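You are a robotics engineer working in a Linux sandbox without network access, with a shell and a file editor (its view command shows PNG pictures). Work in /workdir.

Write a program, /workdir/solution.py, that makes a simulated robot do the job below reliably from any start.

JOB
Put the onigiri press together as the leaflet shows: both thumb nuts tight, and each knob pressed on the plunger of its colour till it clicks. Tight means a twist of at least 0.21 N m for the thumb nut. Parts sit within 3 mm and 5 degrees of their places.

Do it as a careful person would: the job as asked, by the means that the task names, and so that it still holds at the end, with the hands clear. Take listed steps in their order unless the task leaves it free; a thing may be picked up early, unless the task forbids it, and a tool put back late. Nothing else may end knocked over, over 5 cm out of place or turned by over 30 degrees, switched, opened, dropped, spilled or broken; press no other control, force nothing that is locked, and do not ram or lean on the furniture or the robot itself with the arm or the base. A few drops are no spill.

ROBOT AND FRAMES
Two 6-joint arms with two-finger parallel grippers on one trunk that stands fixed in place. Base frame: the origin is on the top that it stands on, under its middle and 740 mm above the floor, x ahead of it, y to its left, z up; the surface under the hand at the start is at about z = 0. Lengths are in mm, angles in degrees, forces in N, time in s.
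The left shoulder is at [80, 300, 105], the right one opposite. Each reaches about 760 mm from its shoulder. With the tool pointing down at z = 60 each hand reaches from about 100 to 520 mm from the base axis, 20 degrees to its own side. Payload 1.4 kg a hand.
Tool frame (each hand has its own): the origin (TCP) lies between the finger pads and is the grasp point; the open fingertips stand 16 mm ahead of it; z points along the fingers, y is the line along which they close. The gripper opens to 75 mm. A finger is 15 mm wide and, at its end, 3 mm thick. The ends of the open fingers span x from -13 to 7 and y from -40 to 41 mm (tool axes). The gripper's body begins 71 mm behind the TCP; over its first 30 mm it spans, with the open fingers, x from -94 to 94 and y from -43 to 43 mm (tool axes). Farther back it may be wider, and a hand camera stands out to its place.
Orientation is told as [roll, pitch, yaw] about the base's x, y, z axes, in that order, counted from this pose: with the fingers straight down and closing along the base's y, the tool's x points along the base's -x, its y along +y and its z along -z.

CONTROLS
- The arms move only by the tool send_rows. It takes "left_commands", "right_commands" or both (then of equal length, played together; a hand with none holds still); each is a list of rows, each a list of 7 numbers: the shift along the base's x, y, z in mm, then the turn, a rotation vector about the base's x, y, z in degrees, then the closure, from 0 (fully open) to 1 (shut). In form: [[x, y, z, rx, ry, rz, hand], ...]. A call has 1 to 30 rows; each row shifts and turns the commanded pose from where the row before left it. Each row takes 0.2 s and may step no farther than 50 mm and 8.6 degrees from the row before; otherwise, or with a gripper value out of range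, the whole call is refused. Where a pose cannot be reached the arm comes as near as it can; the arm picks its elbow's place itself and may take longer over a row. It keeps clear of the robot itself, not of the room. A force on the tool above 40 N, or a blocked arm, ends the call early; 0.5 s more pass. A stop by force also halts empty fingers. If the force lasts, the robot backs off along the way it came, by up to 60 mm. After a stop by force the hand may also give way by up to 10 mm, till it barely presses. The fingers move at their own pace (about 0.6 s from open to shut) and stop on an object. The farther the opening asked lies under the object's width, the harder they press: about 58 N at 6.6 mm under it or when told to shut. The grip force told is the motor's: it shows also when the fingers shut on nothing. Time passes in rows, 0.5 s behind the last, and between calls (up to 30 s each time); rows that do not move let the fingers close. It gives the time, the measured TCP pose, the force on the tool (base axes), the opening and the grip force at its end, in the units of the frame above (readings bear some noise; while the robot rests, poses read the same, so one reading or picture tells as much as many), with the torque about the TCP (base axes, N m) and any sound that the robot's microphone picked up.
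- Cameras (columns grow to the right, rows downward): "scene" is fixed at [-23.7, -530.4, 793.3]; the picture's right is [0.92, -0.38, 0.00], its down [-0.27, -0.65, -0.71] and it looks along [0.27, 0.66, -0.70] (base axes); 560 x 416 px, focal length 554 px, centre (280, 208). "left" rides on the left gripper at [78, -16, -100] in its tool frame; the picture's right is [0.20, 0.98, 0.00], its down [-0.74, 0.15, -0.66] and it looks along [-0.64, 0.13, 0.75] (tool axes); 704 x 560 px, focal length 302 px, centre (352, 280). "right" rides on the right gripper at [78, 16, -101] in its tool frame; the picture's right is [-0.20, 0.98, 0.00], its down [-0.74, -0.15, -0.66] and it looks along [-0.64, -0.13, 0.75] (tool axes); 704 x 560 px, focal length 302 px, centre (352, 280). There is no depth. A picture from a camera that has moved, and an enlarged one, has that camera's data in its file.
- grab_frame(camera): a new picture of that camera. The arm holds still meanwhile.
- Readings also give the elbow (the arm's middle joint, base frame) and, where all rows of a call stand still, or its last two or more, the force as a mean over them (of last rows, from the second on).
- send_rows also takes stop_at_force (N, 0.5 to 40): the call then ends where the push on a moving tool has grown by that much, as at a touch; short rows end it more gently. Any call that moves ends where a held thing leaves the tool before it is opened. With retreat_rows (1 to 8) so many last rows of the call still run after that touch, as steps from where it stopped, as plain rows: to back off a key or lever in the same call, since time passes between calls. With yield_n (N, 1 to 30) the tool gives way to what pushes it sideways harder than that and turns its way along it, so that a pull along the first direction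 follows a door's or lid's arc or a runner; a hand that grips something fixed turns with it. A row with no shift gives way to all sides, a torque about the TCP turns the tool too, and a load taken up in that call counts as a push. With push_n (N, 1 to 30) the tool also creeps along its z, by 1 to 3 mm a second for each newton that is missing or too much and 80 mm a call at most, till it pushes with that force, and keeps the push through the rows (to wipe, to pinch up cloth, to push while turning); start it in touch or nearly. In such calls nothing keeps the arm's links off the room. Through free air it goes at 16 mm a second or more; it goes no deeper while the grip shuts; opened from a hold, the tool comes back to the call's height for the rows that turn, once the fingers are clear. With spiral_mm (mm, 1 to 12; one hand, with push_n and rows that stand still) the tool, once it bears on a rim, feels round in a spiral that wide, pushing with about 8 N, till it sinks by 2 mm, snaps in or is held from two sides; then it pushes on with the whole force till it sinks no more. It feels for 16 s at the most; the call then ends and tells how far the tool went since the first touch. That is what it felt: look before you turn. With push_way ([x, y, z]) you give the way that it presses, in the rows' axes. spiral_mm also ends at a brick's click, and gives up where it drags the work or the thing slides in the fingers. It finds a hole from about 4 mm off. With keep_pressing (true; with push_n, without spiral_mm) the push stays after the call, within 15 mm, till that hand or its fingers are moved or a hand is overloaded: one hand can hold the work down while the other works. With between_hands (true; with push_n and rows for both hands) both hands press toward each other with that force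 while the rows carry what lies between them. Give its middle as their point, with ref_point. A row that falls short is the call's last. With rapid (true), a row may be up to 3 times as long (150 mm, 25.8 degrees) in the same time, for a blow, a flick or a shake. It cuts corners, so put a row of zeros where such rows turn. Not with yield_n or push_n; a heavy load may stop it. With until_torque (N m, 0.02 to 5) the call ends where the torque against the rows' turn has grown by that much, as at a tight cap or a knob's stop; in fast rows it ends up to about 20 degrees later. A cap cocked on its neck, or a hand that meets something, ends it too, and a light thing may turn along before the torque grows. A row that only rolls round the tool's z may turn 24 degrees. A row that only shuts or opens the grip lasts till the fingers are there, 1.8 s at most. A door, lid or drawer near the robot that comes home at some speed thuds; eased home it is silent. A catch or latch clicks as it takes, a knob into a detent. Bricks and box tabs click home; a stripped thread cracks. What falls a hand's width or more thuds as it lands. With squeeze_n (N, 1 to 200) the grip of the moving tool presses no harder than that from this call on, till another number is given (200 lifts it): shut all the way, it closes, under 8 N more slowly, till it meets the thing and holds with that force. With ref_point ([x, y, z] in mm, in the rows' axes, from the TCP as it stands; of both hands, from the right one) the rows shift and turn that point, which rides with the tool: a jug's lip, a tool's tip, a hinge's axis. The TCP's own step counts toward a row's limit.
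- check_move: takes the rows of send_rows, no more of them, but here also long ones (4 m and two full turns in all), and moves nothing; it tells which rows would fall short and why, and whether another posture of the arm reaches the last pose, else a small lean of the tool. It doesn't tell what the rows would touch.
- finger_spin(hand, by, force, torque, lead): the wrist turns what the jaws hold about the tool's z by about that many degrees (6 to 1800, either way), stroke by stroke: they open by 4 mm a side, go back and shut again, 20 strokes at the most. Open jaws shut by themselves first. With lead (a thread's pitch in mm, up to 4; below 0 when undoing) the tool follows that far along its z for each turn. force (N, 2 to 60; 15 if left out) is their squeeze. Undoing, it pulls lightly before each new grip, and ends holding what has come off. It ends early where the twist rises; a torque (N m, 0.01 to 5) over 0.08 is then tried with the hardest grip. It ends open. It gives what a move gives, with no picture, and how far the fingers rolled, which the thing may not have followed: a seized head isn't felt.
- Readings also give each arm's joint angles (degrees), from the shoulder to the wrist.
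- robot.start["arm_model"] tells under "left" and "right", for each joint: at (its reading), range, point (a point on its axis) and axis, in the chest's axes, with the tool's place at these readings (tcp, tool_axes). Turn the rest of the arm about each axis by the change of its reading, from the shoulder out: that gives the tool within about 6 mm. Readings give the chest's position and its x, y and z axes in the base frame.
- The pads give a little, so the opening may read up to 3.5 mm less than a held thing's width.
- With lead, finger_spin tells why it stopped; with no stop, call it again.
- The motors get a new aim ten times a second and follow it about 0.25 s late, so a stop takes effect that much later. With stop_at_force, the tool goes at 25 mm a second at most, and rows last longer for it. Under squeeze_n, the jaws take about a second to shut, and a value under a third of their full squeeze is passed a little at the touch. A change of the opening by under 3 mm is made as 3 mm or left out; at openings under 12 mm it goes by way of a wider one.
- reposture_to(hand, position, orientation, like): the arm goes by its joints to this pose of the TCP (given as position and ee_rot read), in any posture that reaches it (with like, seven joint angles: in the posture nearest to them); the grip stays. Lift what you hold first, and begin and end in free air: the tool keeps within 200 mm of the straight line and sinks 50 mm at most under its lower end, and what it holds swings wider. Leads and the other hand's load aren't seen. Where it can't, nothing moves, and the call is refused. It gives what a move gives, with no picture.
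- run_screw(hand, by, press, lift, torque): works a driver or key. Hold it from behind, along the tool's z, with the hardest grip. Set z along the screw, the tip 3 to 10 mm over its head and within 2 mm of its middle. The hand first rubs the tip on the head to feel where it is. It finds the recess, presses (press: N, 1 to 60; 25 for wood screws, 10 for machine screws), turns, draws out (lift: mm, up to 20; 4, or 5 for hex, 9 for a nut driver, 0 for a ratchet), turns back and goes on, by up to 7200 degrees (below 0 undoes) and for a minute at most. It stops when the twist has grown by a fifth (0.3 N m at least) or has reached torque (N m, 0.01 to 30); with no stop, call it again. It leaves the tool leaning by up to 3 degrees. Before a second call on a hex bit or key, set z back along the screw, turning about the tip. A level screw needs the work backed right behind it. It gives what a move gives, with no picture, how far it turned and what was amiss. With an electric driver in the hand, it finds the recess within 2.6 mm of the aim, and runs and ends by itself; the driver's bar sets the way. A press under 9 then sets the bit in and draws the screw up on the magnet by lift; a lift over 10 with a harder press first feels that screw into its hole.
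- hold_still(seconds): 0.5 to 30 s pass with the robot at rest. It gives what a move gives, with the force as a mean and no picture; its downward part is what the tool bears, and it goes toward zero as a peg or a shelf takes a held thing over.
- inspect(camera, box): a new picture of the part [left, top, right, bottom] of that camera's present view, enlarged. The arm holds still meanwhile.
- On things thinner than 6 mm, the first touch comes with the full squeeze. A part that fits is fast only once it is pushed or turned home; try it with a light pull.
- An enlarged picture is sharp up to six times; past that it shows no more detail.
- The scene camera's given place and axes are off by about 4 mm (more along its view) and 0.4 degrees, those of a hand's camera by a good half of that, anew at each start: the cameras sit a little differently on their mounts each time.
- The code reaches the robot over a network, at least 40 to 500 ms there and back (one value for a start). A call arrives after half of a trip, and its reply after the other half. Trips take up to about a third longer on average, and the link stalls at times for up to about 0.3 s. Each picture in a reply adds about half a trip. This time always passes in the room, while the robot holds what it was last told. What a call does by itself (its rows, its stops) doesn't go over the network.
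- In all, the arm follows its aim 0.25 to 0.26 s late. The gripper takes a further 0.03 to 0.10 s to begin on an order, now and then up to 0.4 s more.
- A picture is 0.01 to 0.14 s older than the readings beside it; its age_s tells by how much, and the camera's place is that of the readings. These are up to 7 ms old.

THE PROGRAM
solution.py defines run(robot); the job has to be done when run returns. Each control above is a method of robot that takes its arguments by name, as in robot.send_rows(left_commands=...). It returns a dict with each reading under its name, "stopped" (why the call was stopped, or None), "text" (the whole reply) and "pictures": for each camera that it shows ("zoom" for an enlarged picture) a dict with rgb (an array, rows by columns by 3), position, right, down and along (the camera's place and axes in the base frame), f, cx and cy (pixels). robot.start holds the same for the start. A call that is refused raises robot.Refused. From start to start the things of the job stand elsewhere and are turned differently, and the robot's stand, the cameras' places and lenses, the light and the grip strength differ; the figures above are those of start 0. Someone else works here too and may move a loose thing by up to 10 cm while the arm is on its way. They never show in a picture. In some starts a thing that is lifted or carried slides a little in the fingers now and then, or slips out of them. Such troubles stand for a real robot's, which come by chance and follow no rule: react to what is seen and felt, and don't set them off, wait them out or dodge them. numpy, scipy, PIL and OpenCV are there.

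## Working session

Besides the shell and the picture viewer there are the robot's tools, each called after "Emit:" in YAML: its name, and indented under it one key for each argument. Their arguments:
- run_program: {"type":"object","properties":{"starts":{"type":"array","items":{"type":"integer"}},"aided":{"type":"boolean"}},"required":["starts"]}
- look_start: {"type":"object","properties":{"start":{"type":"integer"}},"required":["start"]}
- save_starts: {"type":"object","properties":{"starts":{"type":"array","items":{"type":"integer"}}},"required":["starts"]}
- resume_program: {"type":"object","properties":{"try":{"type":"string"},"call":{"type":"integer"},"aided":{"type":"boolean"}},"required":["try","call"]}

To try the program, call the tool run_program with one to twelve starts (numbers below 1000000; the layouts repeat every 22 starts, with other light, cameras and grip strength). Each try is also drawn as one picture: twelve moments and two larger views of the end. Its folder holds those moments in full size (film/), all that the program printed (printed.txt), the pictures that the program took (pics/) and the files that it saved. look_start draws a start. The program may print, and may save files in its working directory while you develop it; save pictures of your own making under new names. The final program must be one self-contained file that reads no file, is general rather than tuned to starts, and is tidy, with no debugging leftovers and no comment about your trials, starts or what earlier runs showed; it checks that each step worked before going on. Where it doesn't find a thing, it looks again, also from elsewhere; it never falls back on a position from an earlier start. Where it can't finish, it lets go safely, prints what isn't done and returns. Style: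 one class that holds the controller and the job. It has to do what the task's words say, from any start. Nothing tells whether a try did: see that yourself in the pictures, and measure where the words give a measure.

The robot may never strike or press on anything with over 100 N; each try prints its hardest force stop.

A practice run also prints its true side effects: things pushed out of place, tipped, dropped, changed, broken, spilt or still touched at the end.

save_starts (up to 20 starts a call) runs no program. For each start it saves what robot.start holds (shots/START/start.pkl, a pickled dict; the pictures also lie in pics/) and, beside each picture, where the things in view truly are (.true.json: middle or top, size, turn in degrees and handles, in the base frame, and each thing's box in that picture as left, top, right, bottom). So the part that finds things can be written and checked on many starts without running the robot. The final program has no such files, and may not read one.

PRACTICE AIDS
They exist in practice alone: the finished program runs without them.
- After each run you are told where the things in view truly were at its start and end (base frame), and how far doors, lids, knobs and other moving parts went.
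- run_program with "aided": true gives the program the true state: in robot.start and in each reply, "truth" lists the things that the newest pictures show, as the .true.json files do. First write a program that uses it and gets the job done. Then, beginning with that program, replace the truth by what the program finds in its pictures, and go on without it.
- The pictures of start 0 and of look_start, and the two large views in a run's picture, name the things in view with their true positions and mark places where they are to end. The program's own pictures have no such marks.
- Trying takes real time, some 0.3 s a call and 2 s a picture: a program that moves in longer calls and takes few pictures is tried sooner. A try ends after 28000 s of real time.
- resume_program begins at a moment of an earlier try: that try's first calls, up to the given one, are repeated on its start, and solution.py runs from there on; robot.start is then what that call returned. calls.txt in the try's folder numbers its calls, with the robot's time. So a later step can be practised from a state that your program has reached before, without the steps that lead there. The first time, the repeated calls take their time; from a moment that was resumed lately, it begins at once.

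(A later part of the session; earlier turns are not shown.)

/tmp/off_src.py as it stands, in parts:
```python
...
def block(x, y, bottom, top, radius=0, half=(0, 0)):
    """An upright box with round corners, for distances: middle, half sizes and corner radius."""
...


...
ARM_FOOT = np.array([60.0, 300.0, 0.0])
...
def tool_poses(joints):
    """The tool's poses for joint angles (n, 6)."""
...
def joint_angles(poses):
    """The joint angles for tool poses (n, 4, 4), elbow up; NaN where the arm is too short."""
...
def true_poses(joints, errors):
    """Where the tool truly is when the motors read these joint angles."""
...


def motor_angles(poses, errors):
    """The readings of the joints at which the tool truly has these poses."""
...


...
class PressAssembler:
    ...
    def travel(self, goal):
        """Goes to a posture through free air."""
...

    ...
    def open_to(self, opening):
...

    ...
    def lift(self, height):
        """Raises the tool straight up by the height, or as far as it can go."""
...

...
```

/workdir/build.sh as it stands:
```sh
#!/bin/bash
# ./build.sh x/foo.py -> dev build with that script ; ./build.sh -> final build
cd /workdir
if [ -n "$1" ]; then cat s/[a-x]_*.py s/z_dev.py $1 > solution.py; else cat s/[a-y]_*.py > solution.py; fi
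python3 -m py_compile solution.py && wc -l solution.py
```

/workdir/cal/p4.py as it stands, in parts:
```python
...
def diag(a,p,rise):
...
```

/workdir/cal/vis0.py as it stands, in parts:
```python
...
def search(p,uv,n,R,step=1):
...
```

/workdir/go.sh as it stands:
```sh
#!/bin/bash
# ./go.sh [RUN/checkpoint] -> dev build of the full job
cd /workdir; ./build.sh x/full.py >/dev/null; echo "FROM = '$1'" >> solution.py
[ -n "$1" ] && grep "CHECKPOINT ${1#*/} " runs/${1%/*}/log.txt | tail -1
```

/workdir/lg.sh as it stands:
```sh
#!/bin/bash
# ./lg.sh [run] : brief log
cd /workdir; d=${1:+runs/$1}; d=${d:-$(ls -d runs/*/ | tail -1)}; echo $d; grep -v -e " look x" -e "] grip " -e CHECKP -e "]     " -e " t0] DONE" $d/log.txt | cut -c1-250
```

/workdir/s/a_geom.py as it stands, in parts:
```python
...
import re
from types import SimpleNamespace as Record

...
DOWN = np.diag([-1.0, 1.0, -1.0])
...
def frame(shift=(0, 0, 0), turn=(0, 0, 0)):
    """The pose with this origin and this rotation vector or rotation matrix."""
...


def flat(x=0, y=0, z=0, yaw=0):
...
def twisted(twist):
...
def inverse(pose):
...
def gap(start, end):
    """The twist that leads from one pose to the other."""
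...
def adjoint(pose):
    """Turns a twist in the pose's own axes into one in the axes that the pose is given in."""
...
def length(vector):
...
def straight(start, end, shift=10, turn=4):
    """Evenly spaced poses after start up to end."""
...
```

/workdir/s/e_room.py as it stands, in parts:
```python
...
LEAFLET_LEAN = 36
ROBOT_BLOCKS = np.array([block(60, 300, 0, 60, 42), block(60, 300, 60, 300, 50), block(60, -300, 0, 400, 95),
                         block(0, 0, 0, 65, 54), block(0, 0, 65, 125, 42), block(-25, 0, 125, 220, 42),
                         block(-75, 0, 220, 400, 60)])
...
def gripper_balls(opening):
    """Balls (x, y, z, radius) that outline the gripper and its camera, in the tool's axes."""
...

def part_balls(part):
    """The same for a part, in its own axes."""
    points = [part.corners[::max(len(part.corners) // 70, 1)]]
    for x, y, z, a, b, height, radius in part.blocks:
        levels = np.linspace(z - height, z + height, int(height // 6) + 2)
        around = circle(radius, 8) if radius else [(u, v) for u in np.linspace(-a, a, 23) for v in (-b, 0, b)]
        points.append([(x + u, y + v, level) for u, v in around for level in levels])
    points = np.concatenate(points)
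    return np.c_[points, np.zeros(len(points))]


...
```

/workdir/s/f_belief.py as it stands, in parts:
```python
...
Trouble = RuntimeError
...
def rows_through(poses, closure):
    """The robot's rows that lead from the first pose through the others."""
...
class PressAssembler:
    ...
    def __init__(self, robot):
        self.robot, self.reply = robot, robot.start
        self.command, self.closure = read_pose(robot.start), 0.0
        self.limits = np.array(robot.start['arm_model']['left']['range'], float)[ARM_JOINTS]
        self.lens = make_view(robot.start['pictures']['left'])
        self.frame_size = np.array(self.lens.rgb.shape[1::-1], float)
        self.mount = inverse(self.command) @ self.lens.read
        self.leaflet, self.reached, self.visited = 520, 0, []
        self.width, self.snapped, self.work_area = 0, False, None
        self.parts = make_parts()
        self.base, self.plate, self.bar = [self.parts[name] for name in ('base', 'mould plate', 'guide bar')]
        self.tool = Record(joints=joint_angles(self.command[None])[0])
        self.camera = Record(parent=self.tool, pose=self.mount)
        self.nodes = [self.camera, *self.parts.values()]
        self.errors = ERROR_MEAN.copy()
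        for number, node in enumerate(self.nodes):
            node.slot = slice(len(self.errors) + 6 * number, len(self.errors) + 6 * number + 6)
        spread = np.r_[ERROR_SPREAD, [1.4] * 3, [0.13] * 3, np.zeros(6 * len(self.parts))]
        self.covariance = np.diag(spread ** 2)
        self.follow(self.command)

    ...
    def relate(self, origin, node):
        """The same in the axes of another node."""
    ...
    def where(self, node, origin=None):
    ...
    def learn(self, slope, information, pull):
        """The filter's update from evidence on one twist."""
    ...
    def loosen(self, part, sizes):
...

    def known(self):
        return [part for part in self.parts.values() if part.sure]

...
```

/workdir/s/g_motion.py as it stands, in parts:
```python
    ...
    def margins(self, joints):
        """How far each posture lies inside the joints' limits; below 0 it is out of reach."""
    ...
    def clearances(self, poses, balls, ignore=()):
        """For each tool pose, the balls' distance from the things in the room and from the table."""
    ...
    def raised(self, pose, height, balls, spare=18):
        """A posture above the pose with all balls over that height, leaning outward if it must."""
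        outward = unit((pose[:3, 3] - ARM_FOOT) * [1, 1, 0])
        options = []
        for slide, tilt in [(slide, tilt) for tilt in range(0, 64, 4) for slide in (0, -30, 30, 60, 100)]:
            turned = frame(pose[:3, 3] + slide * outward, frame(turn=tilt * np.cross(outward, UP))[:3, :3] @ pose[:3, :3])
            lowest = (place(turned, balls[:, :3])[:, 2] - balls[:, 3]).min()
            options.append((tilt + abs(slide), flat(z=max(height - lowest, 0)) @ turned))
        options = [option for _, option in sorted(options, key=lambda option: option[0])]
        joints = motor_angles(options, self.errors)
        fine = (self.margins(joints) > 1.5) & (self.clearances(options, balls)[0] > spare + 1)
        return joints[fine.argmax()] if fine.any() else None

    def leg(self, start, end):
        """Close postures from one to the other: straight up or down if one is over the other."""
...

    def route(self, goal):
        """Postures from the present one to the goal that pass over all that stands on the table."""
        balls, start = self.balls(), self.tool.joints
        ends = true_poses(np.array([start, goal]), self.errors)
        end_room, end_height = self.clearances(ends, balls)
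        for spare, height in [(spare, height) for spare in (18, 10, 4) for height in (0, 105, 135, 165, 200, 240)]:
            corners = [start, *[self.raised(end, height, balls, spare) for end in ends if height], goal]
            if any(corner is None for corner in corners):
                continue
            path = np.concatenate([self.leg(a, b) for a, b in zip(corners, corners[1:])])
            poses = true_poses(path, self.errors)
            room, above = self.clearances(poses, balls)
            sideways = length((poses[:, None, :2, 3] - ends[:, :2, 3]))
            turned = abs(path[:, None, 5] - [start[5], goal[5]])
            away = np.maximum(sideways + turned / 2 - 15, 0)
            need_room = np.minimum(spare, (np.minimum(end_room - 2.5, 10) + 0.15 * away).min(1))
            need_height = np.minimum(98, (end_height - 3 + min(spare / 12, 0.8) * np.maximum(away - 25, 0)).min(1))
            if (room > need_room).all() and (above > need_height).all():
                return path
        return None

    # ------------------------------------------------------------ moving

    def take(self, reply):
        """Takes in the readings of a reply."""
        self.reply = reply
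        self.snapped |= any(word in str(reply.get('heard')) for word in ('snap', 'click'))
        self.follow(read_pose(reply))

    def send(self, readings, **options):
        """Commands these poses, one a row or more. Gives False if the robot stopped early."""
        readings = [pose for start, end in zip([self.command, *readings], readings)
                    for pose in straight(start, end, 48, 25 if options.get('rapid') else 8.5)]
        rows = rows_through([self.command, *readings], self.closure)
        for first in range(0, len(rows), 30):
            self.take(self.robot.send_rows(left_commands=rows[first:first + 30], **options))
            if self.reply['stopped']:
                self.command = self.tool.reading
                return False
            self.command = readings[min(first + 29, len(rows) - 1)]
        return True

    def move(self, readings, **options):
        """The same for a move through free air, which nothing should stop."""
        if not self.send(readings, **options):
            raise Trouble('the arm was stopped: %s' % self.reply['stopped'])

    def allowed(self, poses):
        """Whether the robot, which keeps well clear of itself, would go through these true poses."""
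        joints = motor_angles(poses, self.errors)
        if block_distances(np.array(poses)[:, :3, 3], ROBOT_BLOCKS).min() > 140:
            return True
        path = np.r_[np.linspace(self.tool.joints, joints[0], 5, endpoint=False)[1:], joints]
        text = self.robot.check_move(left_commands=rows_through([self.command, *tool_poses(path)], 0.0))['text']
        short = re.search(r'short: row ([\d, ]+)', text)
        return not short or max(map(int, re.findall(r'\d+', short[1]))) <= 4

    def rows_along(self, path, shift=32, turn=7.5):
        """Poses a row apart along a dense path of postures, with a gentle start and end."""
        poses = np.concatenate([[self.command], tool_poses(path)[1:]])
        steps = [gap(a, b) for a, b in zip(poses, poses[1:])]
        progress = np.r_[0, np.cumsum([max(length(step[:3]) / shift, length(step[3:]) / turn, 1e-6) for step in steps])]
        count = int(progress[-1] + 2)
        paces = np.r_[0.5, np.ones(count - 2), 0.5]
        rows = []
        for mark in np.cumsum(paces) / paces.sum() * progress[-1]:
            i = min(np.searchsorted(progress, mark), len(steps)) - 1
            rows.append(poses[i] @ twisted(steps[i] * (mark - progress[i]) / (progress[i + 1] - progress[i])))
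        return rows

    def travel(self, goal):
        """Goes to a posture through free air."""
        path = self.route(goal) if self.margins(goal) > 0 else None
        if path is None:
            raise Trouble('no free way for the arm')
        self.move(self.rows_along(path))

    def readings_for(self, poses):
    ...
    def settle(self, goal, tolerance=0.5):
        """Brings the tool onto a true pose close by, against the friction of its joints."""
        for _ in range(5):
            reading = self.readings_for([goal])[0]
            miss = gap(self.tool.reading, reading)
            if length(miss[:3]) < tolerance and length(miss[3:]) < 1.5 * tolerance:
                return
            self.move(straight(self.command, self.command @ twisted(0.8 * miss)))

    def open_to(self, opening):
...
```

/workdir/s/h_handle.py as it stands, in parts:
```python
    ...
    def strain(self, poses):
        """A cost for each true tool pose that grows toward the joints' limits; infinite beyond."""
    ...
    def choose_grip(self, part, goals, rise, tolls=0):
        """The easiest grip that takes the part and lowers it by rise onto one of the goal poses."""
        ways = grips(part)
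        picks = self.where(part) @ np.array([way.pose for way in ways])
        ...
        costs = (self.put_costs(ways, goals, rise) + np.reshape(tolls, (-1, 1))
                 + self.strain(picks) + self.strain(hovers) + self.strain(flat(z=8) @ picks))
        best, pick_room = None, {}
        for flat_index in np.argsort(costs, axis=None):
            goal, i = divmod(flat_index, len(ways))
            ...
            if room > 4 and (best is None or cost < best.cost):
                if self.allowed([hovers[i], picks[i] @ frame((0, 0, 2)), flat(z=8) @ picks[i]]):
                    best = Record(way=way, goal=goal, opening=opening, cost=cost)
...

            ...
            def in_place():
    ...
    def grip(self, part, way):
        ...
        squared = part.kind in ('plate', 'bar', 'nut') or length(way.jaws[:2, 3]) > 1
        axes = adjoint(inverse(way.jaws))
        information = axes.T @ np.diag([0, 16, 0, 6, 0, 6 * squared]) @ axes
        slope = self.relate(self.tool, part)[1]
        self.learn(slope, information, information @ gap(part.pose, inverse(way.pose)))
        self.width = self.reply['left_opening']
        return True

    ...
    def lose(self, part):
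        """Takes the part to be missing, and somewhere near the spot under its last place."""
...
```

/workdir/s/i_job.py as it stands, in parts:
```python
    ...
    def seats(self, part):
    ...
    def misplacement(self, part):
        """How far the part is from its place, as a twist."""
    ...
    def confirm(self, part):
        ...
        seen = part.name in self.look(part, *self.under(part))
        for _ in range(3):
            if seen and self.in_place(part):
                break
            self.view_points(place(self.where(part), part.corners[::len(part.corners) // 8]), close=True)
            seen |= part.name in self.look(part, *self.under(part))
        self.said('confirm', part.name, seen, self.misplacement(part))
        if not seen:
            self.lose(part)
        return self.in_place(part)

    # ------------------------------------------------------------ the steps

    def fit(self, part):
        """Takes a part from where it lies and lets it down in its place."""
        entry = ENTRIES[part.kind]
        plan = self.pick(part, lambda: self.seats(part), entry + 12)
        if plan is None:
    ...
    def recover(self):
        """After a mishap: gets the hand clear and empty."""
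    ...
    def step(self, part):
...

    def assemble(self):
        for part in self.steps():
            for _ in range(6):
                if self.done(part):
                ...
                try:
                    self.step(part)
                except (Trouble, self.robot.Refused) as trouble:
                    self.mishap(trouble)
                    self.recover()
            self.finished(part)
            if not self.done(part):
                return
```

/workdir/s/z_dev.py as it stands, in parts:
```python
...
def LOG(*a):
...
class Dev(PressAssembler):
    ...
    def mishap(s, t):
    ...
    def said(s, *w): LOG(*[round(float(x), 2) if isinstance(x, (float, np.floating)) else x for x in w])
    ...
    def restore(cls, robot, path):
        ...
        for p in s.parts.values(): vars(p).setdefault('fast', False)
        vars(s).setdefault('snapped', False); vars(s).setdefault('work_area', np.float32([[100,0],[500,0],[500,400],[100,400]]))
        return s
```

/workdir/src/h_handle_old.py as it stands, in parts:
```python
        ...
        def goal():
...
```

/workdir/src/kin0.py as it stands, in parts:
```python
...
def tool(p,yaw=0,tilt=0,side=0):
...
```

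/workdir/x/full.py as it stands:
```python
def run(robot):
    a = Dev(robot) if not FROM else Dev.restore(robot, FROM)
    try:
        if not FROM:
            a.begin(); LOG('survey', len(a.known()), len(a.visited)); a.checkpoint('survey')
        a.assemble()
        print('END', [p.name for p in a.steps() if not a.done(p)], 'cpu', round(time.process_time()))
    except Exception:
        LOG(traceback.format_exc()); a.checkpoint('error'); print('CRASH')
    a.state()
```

```bash
cd /workdir; python3 - <<'E'
def sub(f,a,b):
    s=open(f).read(); assert s.count(a)==1,(f,a,s.count(a)); open(f,'w').write(s.replace(a,b))
g='s/g_motion.py'
sub('s/e_room.py','''def part_balls(part):''','''def elbow_room(poses):
    """Roughly how far each tool pose lies outside the zone round the arm's foot that the robot avoids."""
    balls, poses = gripper_balls(75)[::2], np.asarray(poses)
    spots = balls[:, :3] @ poses[:, :2, :3].transpose(0, 2, 1) + poses[:, None, :2, 3]
    return (length(spots - ARM_FOOT[:2]) - balls[:, 3]).min(1) - 76


def part_balls(part):''')
sub('s/e_room.py','"""The same for a part, in its own axes."""','"""Points that outline a part, as balls in its own axes."""')
sub(g,"""        fine = (self.margins(joints) > 1.5) & (self.clearances(options, balls)[0] > spare + 1)
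""","""        fine = (self.margins(joints) > 1.5) & (elbow_room(options) > spare - 10)
        fine[fine] = self.clearances(np.array(options)[fine], balls)[0] > spare + 1
""")
s=open(g).read()
i=s.index('    def route(self, goal):'); j=s.index('    # ------------------------------------------------------------ moving')
s=s[:i]+'''    def route(self, goal):
        """Postures from the present one to the goal that pass over all that stands on the table."""
        balls, start = self.balls(), self.tool.joints
        ends = true_poses(np.array([start, goal]), self.errors)
        end_room, end_height = self.clearances(ends, balls)
        for spare, height in product((18, 10, 4), (0, 105, 135, 165, 200, 240)):
            corners = [start, *[self.raised(end, height, balls, spare) for end in ends if height], goal]
            if any(corner is None for corner in corners):
                continue
            path = np.concatenate([self.leg(a, b) for a, b in zip(corners, corners[1:])])
            poses = true_poses(path, self.errors)
            room, above = self.clearances(poses, balls)
            sideways = length((poses[:, None, :2, 3] - ends[:, :2, 3]))
            turned = abs(path[:, None, 5] - [start[5], goal[5]])
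            away = np.maximum(sideways + turned / 2 - 15, 0)
            need_room = np.minimum(spare, (np.minimum(end_room - 2.5, 10) + 0.15 * away).min(1))
            climb = min(spare / 12, 0.8) * np.maximum(away - 25, 0)
            need_height = np.minimum(98, (end_height - 3 + climb).min(1))
            if (room > need_room).all() and (above > need_height).all() and self.allowed(path):
                return path
        return None

    def allowed(self, path):
        """Whether the robot, which keeps well clear of itself, would go through these postures."""
        poses = tool_poses(path[np.unique(np.linspace(0, len(path) - 1, 24, dtype=int))])
        if elbow_room(poses).min() > 45:
            return True
        lead = tool_poses(np.linspace(self.tool.joints, path[0], 5)[1:-1])
        reply = self.robot.check_move(left_commands=rows_through([self.command, *lead, *poses], self.closure))
        short = re.search(r'short: row ([\\d, ]+)', reply['text'])
        return not short or max(map(int, re.findall(r'\\d+', short[1]))) <= len(lead)

'''+s[j:]
i=s.index('    def allowed(self, poses):'); j=s.index('    def rows_along')
s=s[:i]+s[j:]
open(g,'w').write(s)
sub('s/a_geom.py',"from types import","from itertools import product\nfrom types import")
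sub(g,"""        self.reply = reply
""","""        self.reply = reply
        self.halt = reply['stopped'] or ('out of reach' if 'out of reach' in reply['text'] else None)
""")
sub(g,"            if self.reply['stopped']:\n","            if self.halt:\n")
sub(g,"% self.reply['stopped'])","% self.halt)")
sub(g,"""        path = self.route(goal) if self.margins(goal) > 0 else None
        if path is None:
            raise Trouble('no free way for the arm')
        self.move(self.rows_along(path))
""","""        for _ in range(3):
            path = self.route(goal) if self.margins(goal) > 0 else None
            if path is None:
                raise Trouble('no free way for the arm')
            if self.send(self.rows_along(path)):
                lag = gap(self.tool.reading, self.command)
                self.said('lag', lag)
                if length(lag[:3]) > 5 or length(lag[3:]) > 2.5:
                    self.command = self.tool.reading
                return
            if self.reply['stopped']:
                break
        raise Trouble('the arm was stopped: %s' % self.halt)
""")
sub(g,"""            self.move(straight(self.command, self.command @ twisted(0.8 * miss)))
""","""            if not self.send(straight(self.command, self.command @ twisted(0.8 * miss))):
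                return
""")
h='s/h_handle.py'
sub(h,"self.allowed([hovers[i], picks[i] @ frame((0, 0, 2)), flat(z=8) @ picks[i]]):","self.allowed(motor_angles([hovers[i], picks[i] @ frame((0, 0, 2)), flat(z=8) @ picks[i]], self.errors)):")
sub(h,"""                 + self.strain(picks) + self.strain(hovers) + self.strain(flat(z=8) @ picks))
""","""                 + self.strain(picks) + self.strain(hovers) + self.strain(flat(z=8) @ picks)
                 + np.maximum(10 - np.minimum(elbow_room(picks), elbow_room(hovers)), 0) / 6)
""")
sub('s/f_belief.py',"self.width, self.snapped, self.work_area = 0, False, None","self.width, self.snapped, self.halt, self.work_area = 0, False, None, None")
sub('s/f_belief.py',"""    def known(self):""","""    def constrain(self, part, origin, pose, weights, axes=np.eye(4)):
        \"\"\"Learns that a part has this pose in the origin's axes, as firmly along each axis as the weights say.\"\"\"
        twists = adjoint(inverse(axes))
        information = twists.T @ np.diag(weights) @ twists
        present, slope = self.relate(origin, part)
        self.learn(slope, information, information @ gap(present, pose))

    def known(self):""")
sub(h,"""        axes = adjoint(inverse(way.jaws))
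        information = axes.T @ np.diag([0, 16, 0, 6, 0, 6 * squared]) @ axes
        slope = self.relate(self.tool, part)[1]
        self.learn(slope, information, information @ gap(part.pose, inverse(way.pose)))
""","""        self.constrain(part, self.tool, inverse(way.pose), [0, 16, 0, 6, 0, 6 * squared], way.jaws)
""")
j='s/i_job.py'
sub(j,"""        if not seen:
            self.lose(part)
        return self.in_place(part)
""","""        if not seen:
            self.lose(part)
        if not self.in_place(part):
            return False
        if part.kind in ('plate', 'ring', 'plunger', 'bar'):
            seat = inverse(self.where(self.base)) @ self.where(part) @ inverse(twisted(self.misplacement(part)))
            self.loosen(part, [0, 0, 1, 1, 1, 0])
            self.constrain(part, self.base, seat, [0, 0, 25, 25, 25, 0])
        return True
""")
sub('s/z_dev.py',"vars(s).setdefault('snapped', False);","vars(s).setdefault('snapped', False); vars(s).setdefault('halt', None);")
E
sed -i 's/-e "\] grip "/-e "] grip " -e "] lag "/' lg.sh
cd cal; cat > r2.py <<'E'
from off import *
class R:
    def check_move(s,**k): return {'text':'ok'}
a=restore('025_start3/error');a.robot=R();t0=time.time()
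p=a.route(motor_angles([flat(330,200,200)@frame(turn=(0,-20,0))@frame(turn=DOWN)],a.errors)[0]);print(time.time()-t0,len(p),elbow_room(tool_poses(p))[::5])
a=restore('025_start16/first_thumb_nut');a.robot=R();n=a.parts['second thumb nut'];pl=a.choose_grip(n,a.seats(n),16);print(pl.cost,pl.way.tilt,elbow_room([a.where(n)@pl.way.pose]))
E
python3 r2.py
```

```text
0.3384237289428711 54 [-28.26   0.92  11.79  19.    22.1   28.56  40.58  54.27  69.42  85.8  103.21]Traceback (most recent call last):
  File "/workdir/cal/r2.py", line 6, in <module>
    a=restore('025_start16/first_thumb_nut');a.robot=R();n=a.parts['second thumb nut'];pl=a.choose_grip(n,a.seats(n),16);print(pl.cost,pl.way.tilt,elbow_room([a.where(n)@pl.way.pose]))
                                                                                                                               ^^^^^^^
AttributeError: 'NoneType' object has no attribute 'cost'
```

```bash
cd /workdir/cal; cat > r2.py <<'E'
from p4 import *
class R:
    def check_move(s,**k): return {'text':'ok'}
a=restore('025_start16/first_thumb_nut');a.robot=R();n=a.parts['second thumb nut'];diag(a,n,16)
a=restore('025_start18/round_plunger');a.leaflet+=4;diag(a,a.bar,49)
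E
python3 r2.py; grep -n "thumb nut middle" /dev/null; python3 -c "
import json;print([(t['name'],t['centre']) for t in json.load(open('/workdir/shots/16/pics/000_right.true.json'))['things'] if 'nut' in t['name']])"
```

```text
second thumb nut [136.16 289.37  -0.34   0.05   0.1    1.63] leaflet 564.7895094613896 reach 88 room>4 0 put ok 0
   3.6 -35 [0. 0.] [-43.   3. 145.  65.  76.  22.] 1.3
   1.7 -40 [0. 0.] [-44.   9. 143.  66.  75.  20.] 1.5
   1.6 -35 [0. 0.] [ 16.  12. 135.  69.  93.  -4.] 1.3
   1.6 -40 [0. 0.] [ 16.  17. 133.  70.  93.  -4.] 1.5
   0.0 -40 [0. 0.] [ 46.  12. 139.  67. 103. -16.] 1.5
   near [('green knob', True, 121)]
guide bar [535.38 370.35   0.02  -0.26  -0.35  89.19] leaflet 565.1118602348175 reach 113 room>4 99 put ok 86
   6.2 5 [-63.   0.] [-4. 50. 56. 72. 95. 85.] 2.0
   6.2 10 [-63.   0.] [ -2.  50.  56.  72. 100.  87.] 2.3
   6.2 -5 [-63.   0.] [  6.  51.  57.  72.  95. -84.] 1.9
   6.2 15 [-63.   0.] [ -0.  50.  56.  72. 105.  89.] inf
   6.2 -10 [-63.   0.] [  8.  52.  56.  72. 100. -83.] 2.0
   near [('pink knob', True, 152)]
[('thumb nut', [273.0, 130.0, 9.0]), ('thumb nut', [140.0, 291.0, 9.0])]
```

```bash
cd /workdir; cat > x/c3.py <<'E'
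def run(robot):
    a = Dev(robot); a.lift(20)
    M = flat(260, 300, 130) @ frame(turn=DOWN)
    a.travel(motor_angles([M], a.errors)[0])
    for o in (75, 41):
      a.open_to(o)
      for side in (0, 15):
        LOG('opening', o, 'side', side, 'cols yaw -60..60 step 10; entries = smallest r')
        for tilt in (-45, -40, -35, -30, -20):
            row = []
            for yaw in range(-60, 61, 10):
                R = flat(yaw=yaw) @ frame(turn=(side * np.sign(yaw), 0, 0)) @ frame(turn=(0, -tilt, 0)) @ frame(turn=DOWN) @ frame((2, 0, -8))
                Ts = np.array([frame(ARM_FOOT + [r, 0, 12]) @ R for r in np.arange(200, 30, -2)])
                q = joint_angles(Ts); n = np.cumprod(a.margins(q) > 1).sum()
                if n < 3: row.append('   -'); continue
                path = np.linspace(a.tool.joints, q[0], 5)[1:]
                t = a.robot.r.check_move(left_commands=rows_through([a.command, *tool_poses(path), Ts[n - 1]], a.closure))['text']
                m = re.search(r'short by ([\d.]+)', t)
                row.append('%4.0f' % (202 - 2 * n + (float(m[1]) if m else 0)))
            LOG(tilt, *row)
E
./build.sh x/c3.py
```

```text
1797 solution.py
```

Emit:
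run_program:
  starts: [5]

```text
start 5: the program ran to its end; ended at 52 s after 253 calls; force stops 0; side effects: none; picture: runs/030_start5/film.png
truly, at the start (base frame, mm): onigiri press base middle [364.0, 183.0, 57.0], turned -90.0 degrees; mould plate middle [465.0, 170.0, 9.0], turned -88.0 degrees; heart ring middle [187.0, 376.0, 18.0], turned 123.0 degrees; heart plunger middle [105.0, 135.0, 45.0], turned 74.0 degrees; triangle ring middle [101.0, 58.0, 18.0], turned 153.0 degrees; triangle plunger middle [253.0, 5.0, 45.0], turned -172.0 degrees; round ring middle [212.0, 185.0, 18.0], turned -95.0 degrees; round plunger middle [186.0, -77.0, 45.0], turned -74.0 degrees; guide bar middle [534.0, 145.0, 6.0], turned -89.0 degrees; pink knob middle [266.0, 109.0, 15.0], turned 69.0 degrees; yellow knob middle [375.0, 359.0, 15.0], turned -156.0 degrees; green knob middle [229.0, 274.0, 15.0], turned 94.0 degrees; thumb nut middle [509.0, 396.0, 9.0], turned -7.0 degrees; thumb nut middle [519.0, 315.0, 9.0], turned 105.0 degrees; green divider middle [320.0, -275.0, 25.0], turned -90.0 degrees; green divider middle [320.0, -235.0, 25.0], turned -90.0 degrees
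truly, at the end (base frame, mm): onigiri press base middle [364.0, 183.0, 57.0], turned -90.0 degrees; mould plate middle [465.0, 170.0, 9.0], turned -88.0 degrees; heart ring middle [187.0, 376.0, 18.0], turned 123.0 degrees; heart plunger middle [105.0, 135.0, 45.0], turned 74.0 degrees; triangle ring middle [101.0, 58.0, 18.0], turned 153.0 degrees; triangle plunger middle [253.0, 5.0, 45.0], turned -172.0 degrees; round ring middle [212.0, 185.0, 18.0], turned -95.0 degrees; round plunger middle [186.0, -77.0, 45.0], turned -74.0 degrees; guide bar middle [534.0, 145.0, 6.0], turned -89.0 degrees; pink knob middle [266.0, 109.0, 15.0], turned 69.0 degrees; yellow knob middle [375.0, 359.0, 15.0], turned -156.0 degrees; green knob middle [229.0, 274.0, 15.0], turned 94.0 degrees; thumb nut middle [509.0, 396.0, 9.0], turned -7.0 degrees; thumb nut middle [519.0, 315.0, 9.0], turned 105.0 degrees; green divider middle [320.0, -275.0, 25.0], turned -90.0 degrees; green divider middle [320.0, -235.0, 25.0], turned -90.0 degrees
```

```bash
cd /workdir; cat $(ls -d runs/*/ | tail -1)/log.txt | cut -c1-200
```

```text
[3 t3] lag [-0.13  0.3   0.48  0.   -0.35 -0.1 ]
[4 t4] opening 75 side 0 cols yaw -60..60 step 10; entries = smallest r
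[4 t4] -45   94   90   84   81   79   77   73   69   64   60   60   69   78
[4 t4] -40   99   96   92   88   87   86   82   77   70   64   61   70   78
[4 t4] -35  103  103  102   98   96   95   91   84   77   68   64   72   78
[4 t4] -30  104  109  109  107  107  106  101   93   82   70   65   73   78
[4 t4] -20  102  116  125  128  128  128  123  110   95   78   69   73   88
[4 t4] opening 75 side 15 cols yaw -60..60 step 10; entries = smallest r
[4 t4] -45   76   72   66    -    -    -   73    -    -    -   62   71   77
[4 t4] -40   77   71   72   74   75   77   82   41   48   56   64   71   77
[4 t4] -35   77   72   77   81   83   86   91   43   49   57   65   72   77
[4 t4] -30   77   73   81   87   91   95  101   44   50   57   65   72   78
[4 t4] -20   88   78   85   99  109  117  123   58   52   60   68   74   86
[5 t29] opening 41 side 0 cols yaw -60..60 step 10; entries = smallest r
[5 t29] -45   94   90   83   81   79   77   73   69   64   60   54   54   63
[5 t29] -40   99   96   92   88   87   86   82   77   70   64   57   57   63
[5 t29] -35  103  103  102   98   96   95   91   84   77   68   60   60   63
[5 t29] -30  104  109  109  107  107  106  101   93   82   72   62   61   66
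[5 t29] -20  103  116  125  128  128  128  123  110   95   78   68   72   83
[5 t29] opening 41 side 15 cols yaw -60..60 step 10; entries = smallest r
[5 t29] -45   64   65   66    -    -    -   73    -    -    -   53   59   61
[5 t29] -40   65   68   72   74   75   77   82   44   46   50   54   58   63
[5 t29] -35   65   72   77   81   83   86   91   45   49   52   56   60   63
[5 t29] -30   67   73   81   87   91   95  101   46   50   53   57   61   64
[5 t29] -20   77   70   85   99  110  117  123   58   53   56   62   69   76
```

```bash
cd /workdir; python3 - <<'E'
def sub(f,a,b):
    s=open(f).read(); assert s.count(a)==1,(f,a,s.count(a)); open(f,'w').write(s.replace(a,b))
g='s/g_motion.py'
sub('s/e_room.py',"""block(60, 300, 60, 300, 50), block(60, -300, 0, 400, 95),
                         block(0, 0, 0, 65, 54),""","""block(60, 300, 60, 130, 48), block(60, 300, 130, 300, 26),
                         block(60, -300, 0, 400, 95), block(0, 0, 0, 65, 54),""")
sub(g,"def allowed(self, path):","def allowed(self, path, opening=None):")
sub(g,"""        lead = tool_poses(""","""        if opening and abs(opening - self.reply['left_opening']) > 3:
            self.open_to(opening)
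        lead = tool_poses(""")
h='s/h_handle.py'
sub(h,"""                if self.allowed(motor_angles([hovers[i], picks[i] @ frame((0, 0, 2)), flat(z=8) @ picks[i]], self.errors)):""",
"""                stroke = [hovers[i], picks[i] @ frame((0, 0, 2)), flat(z=8) @ picks[i]]
                if self.allowed(motor_angles(stroke, self.errors), opening):""")
E
cd cal; python3 r2.py
```

```text
second thumb nut [136.16 289.37  -0.34   0.05   0.1    1.63] leaflet 564.7895094613896 reach 88 room>4 2 put ok 2
   9.9 -35 [0. 0.] [ 16.  12. 135.  69.  93.  -4.] 1.3
   5.5 -35 [0. 0.] [-43.   3. 145.  65.  76.  22.] 1.3
   3.4 -35 [0. 0.] [ 45.   6. 141.  66. 102. -18.] 1.3
   1.9 -30 [0. 0.] [-41.  -4. 147.  64.  77.  25.] 1.0
   1.7 -40 [0. 0.] [-44.   9. 143.  66.  75.  20.] 1.5
   near [('green knob', True, 121)]
guide bar [535.38 370.35   0.02  -0.26  -0.35  89.19] leaflet 565.1118602348175 reach 113 room>4 99 put ok 86
   6.2 5 [-63.   0.] [-4. 50. 56. 72. 95. 85.] 2.0
   6.2 10 [-63.   0.] [ -2.  50.  56.  72. 100.  87.] 2.3
   6.2 -5 [-63.   0.] [  6.  51.  57.  72.  95. -84.] 1.9
   6.2 15 [-63.   0.] [ -0.  50.  56.  72. 105.  89.] inf
   6.2 -10 [-63.   0.] [  8.  52.  56.  72. 100. -83.] 2.0
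   near [('pink knob', True, 152)]
```

```bash
cd /workdir; python3 - <<'E'
def sub(f,a,b):
    s=open(f).read(); assert s.count(a)==1,(f,a,s.count(a)); open(f,'w').write(s.replace(a,b))
j='s/i_job.py'
sub(j,"""                try:
                    self.step(part)
                except (Trouble, self.robot.Refused) as trouble:
                    self.mishap(trouble)
                    self.recover()
""","""                try:
                    if troubled:
                        self.recover()
                    troubled = False
                    self.step(part)
                except (Trouble, self.robot.Refused) as trouble:
                    self.mishap(trouble)
                    troubled = True
""")
sub(j,"""    def assemble(self):
""","""    def assemble(self):
        troubled = False
""")
E
./go.sh; free -m | head -2
```

```text
               total        used        free      shared  buff/cache   available
Mem:            3984         335        3530          13         342        3649
```

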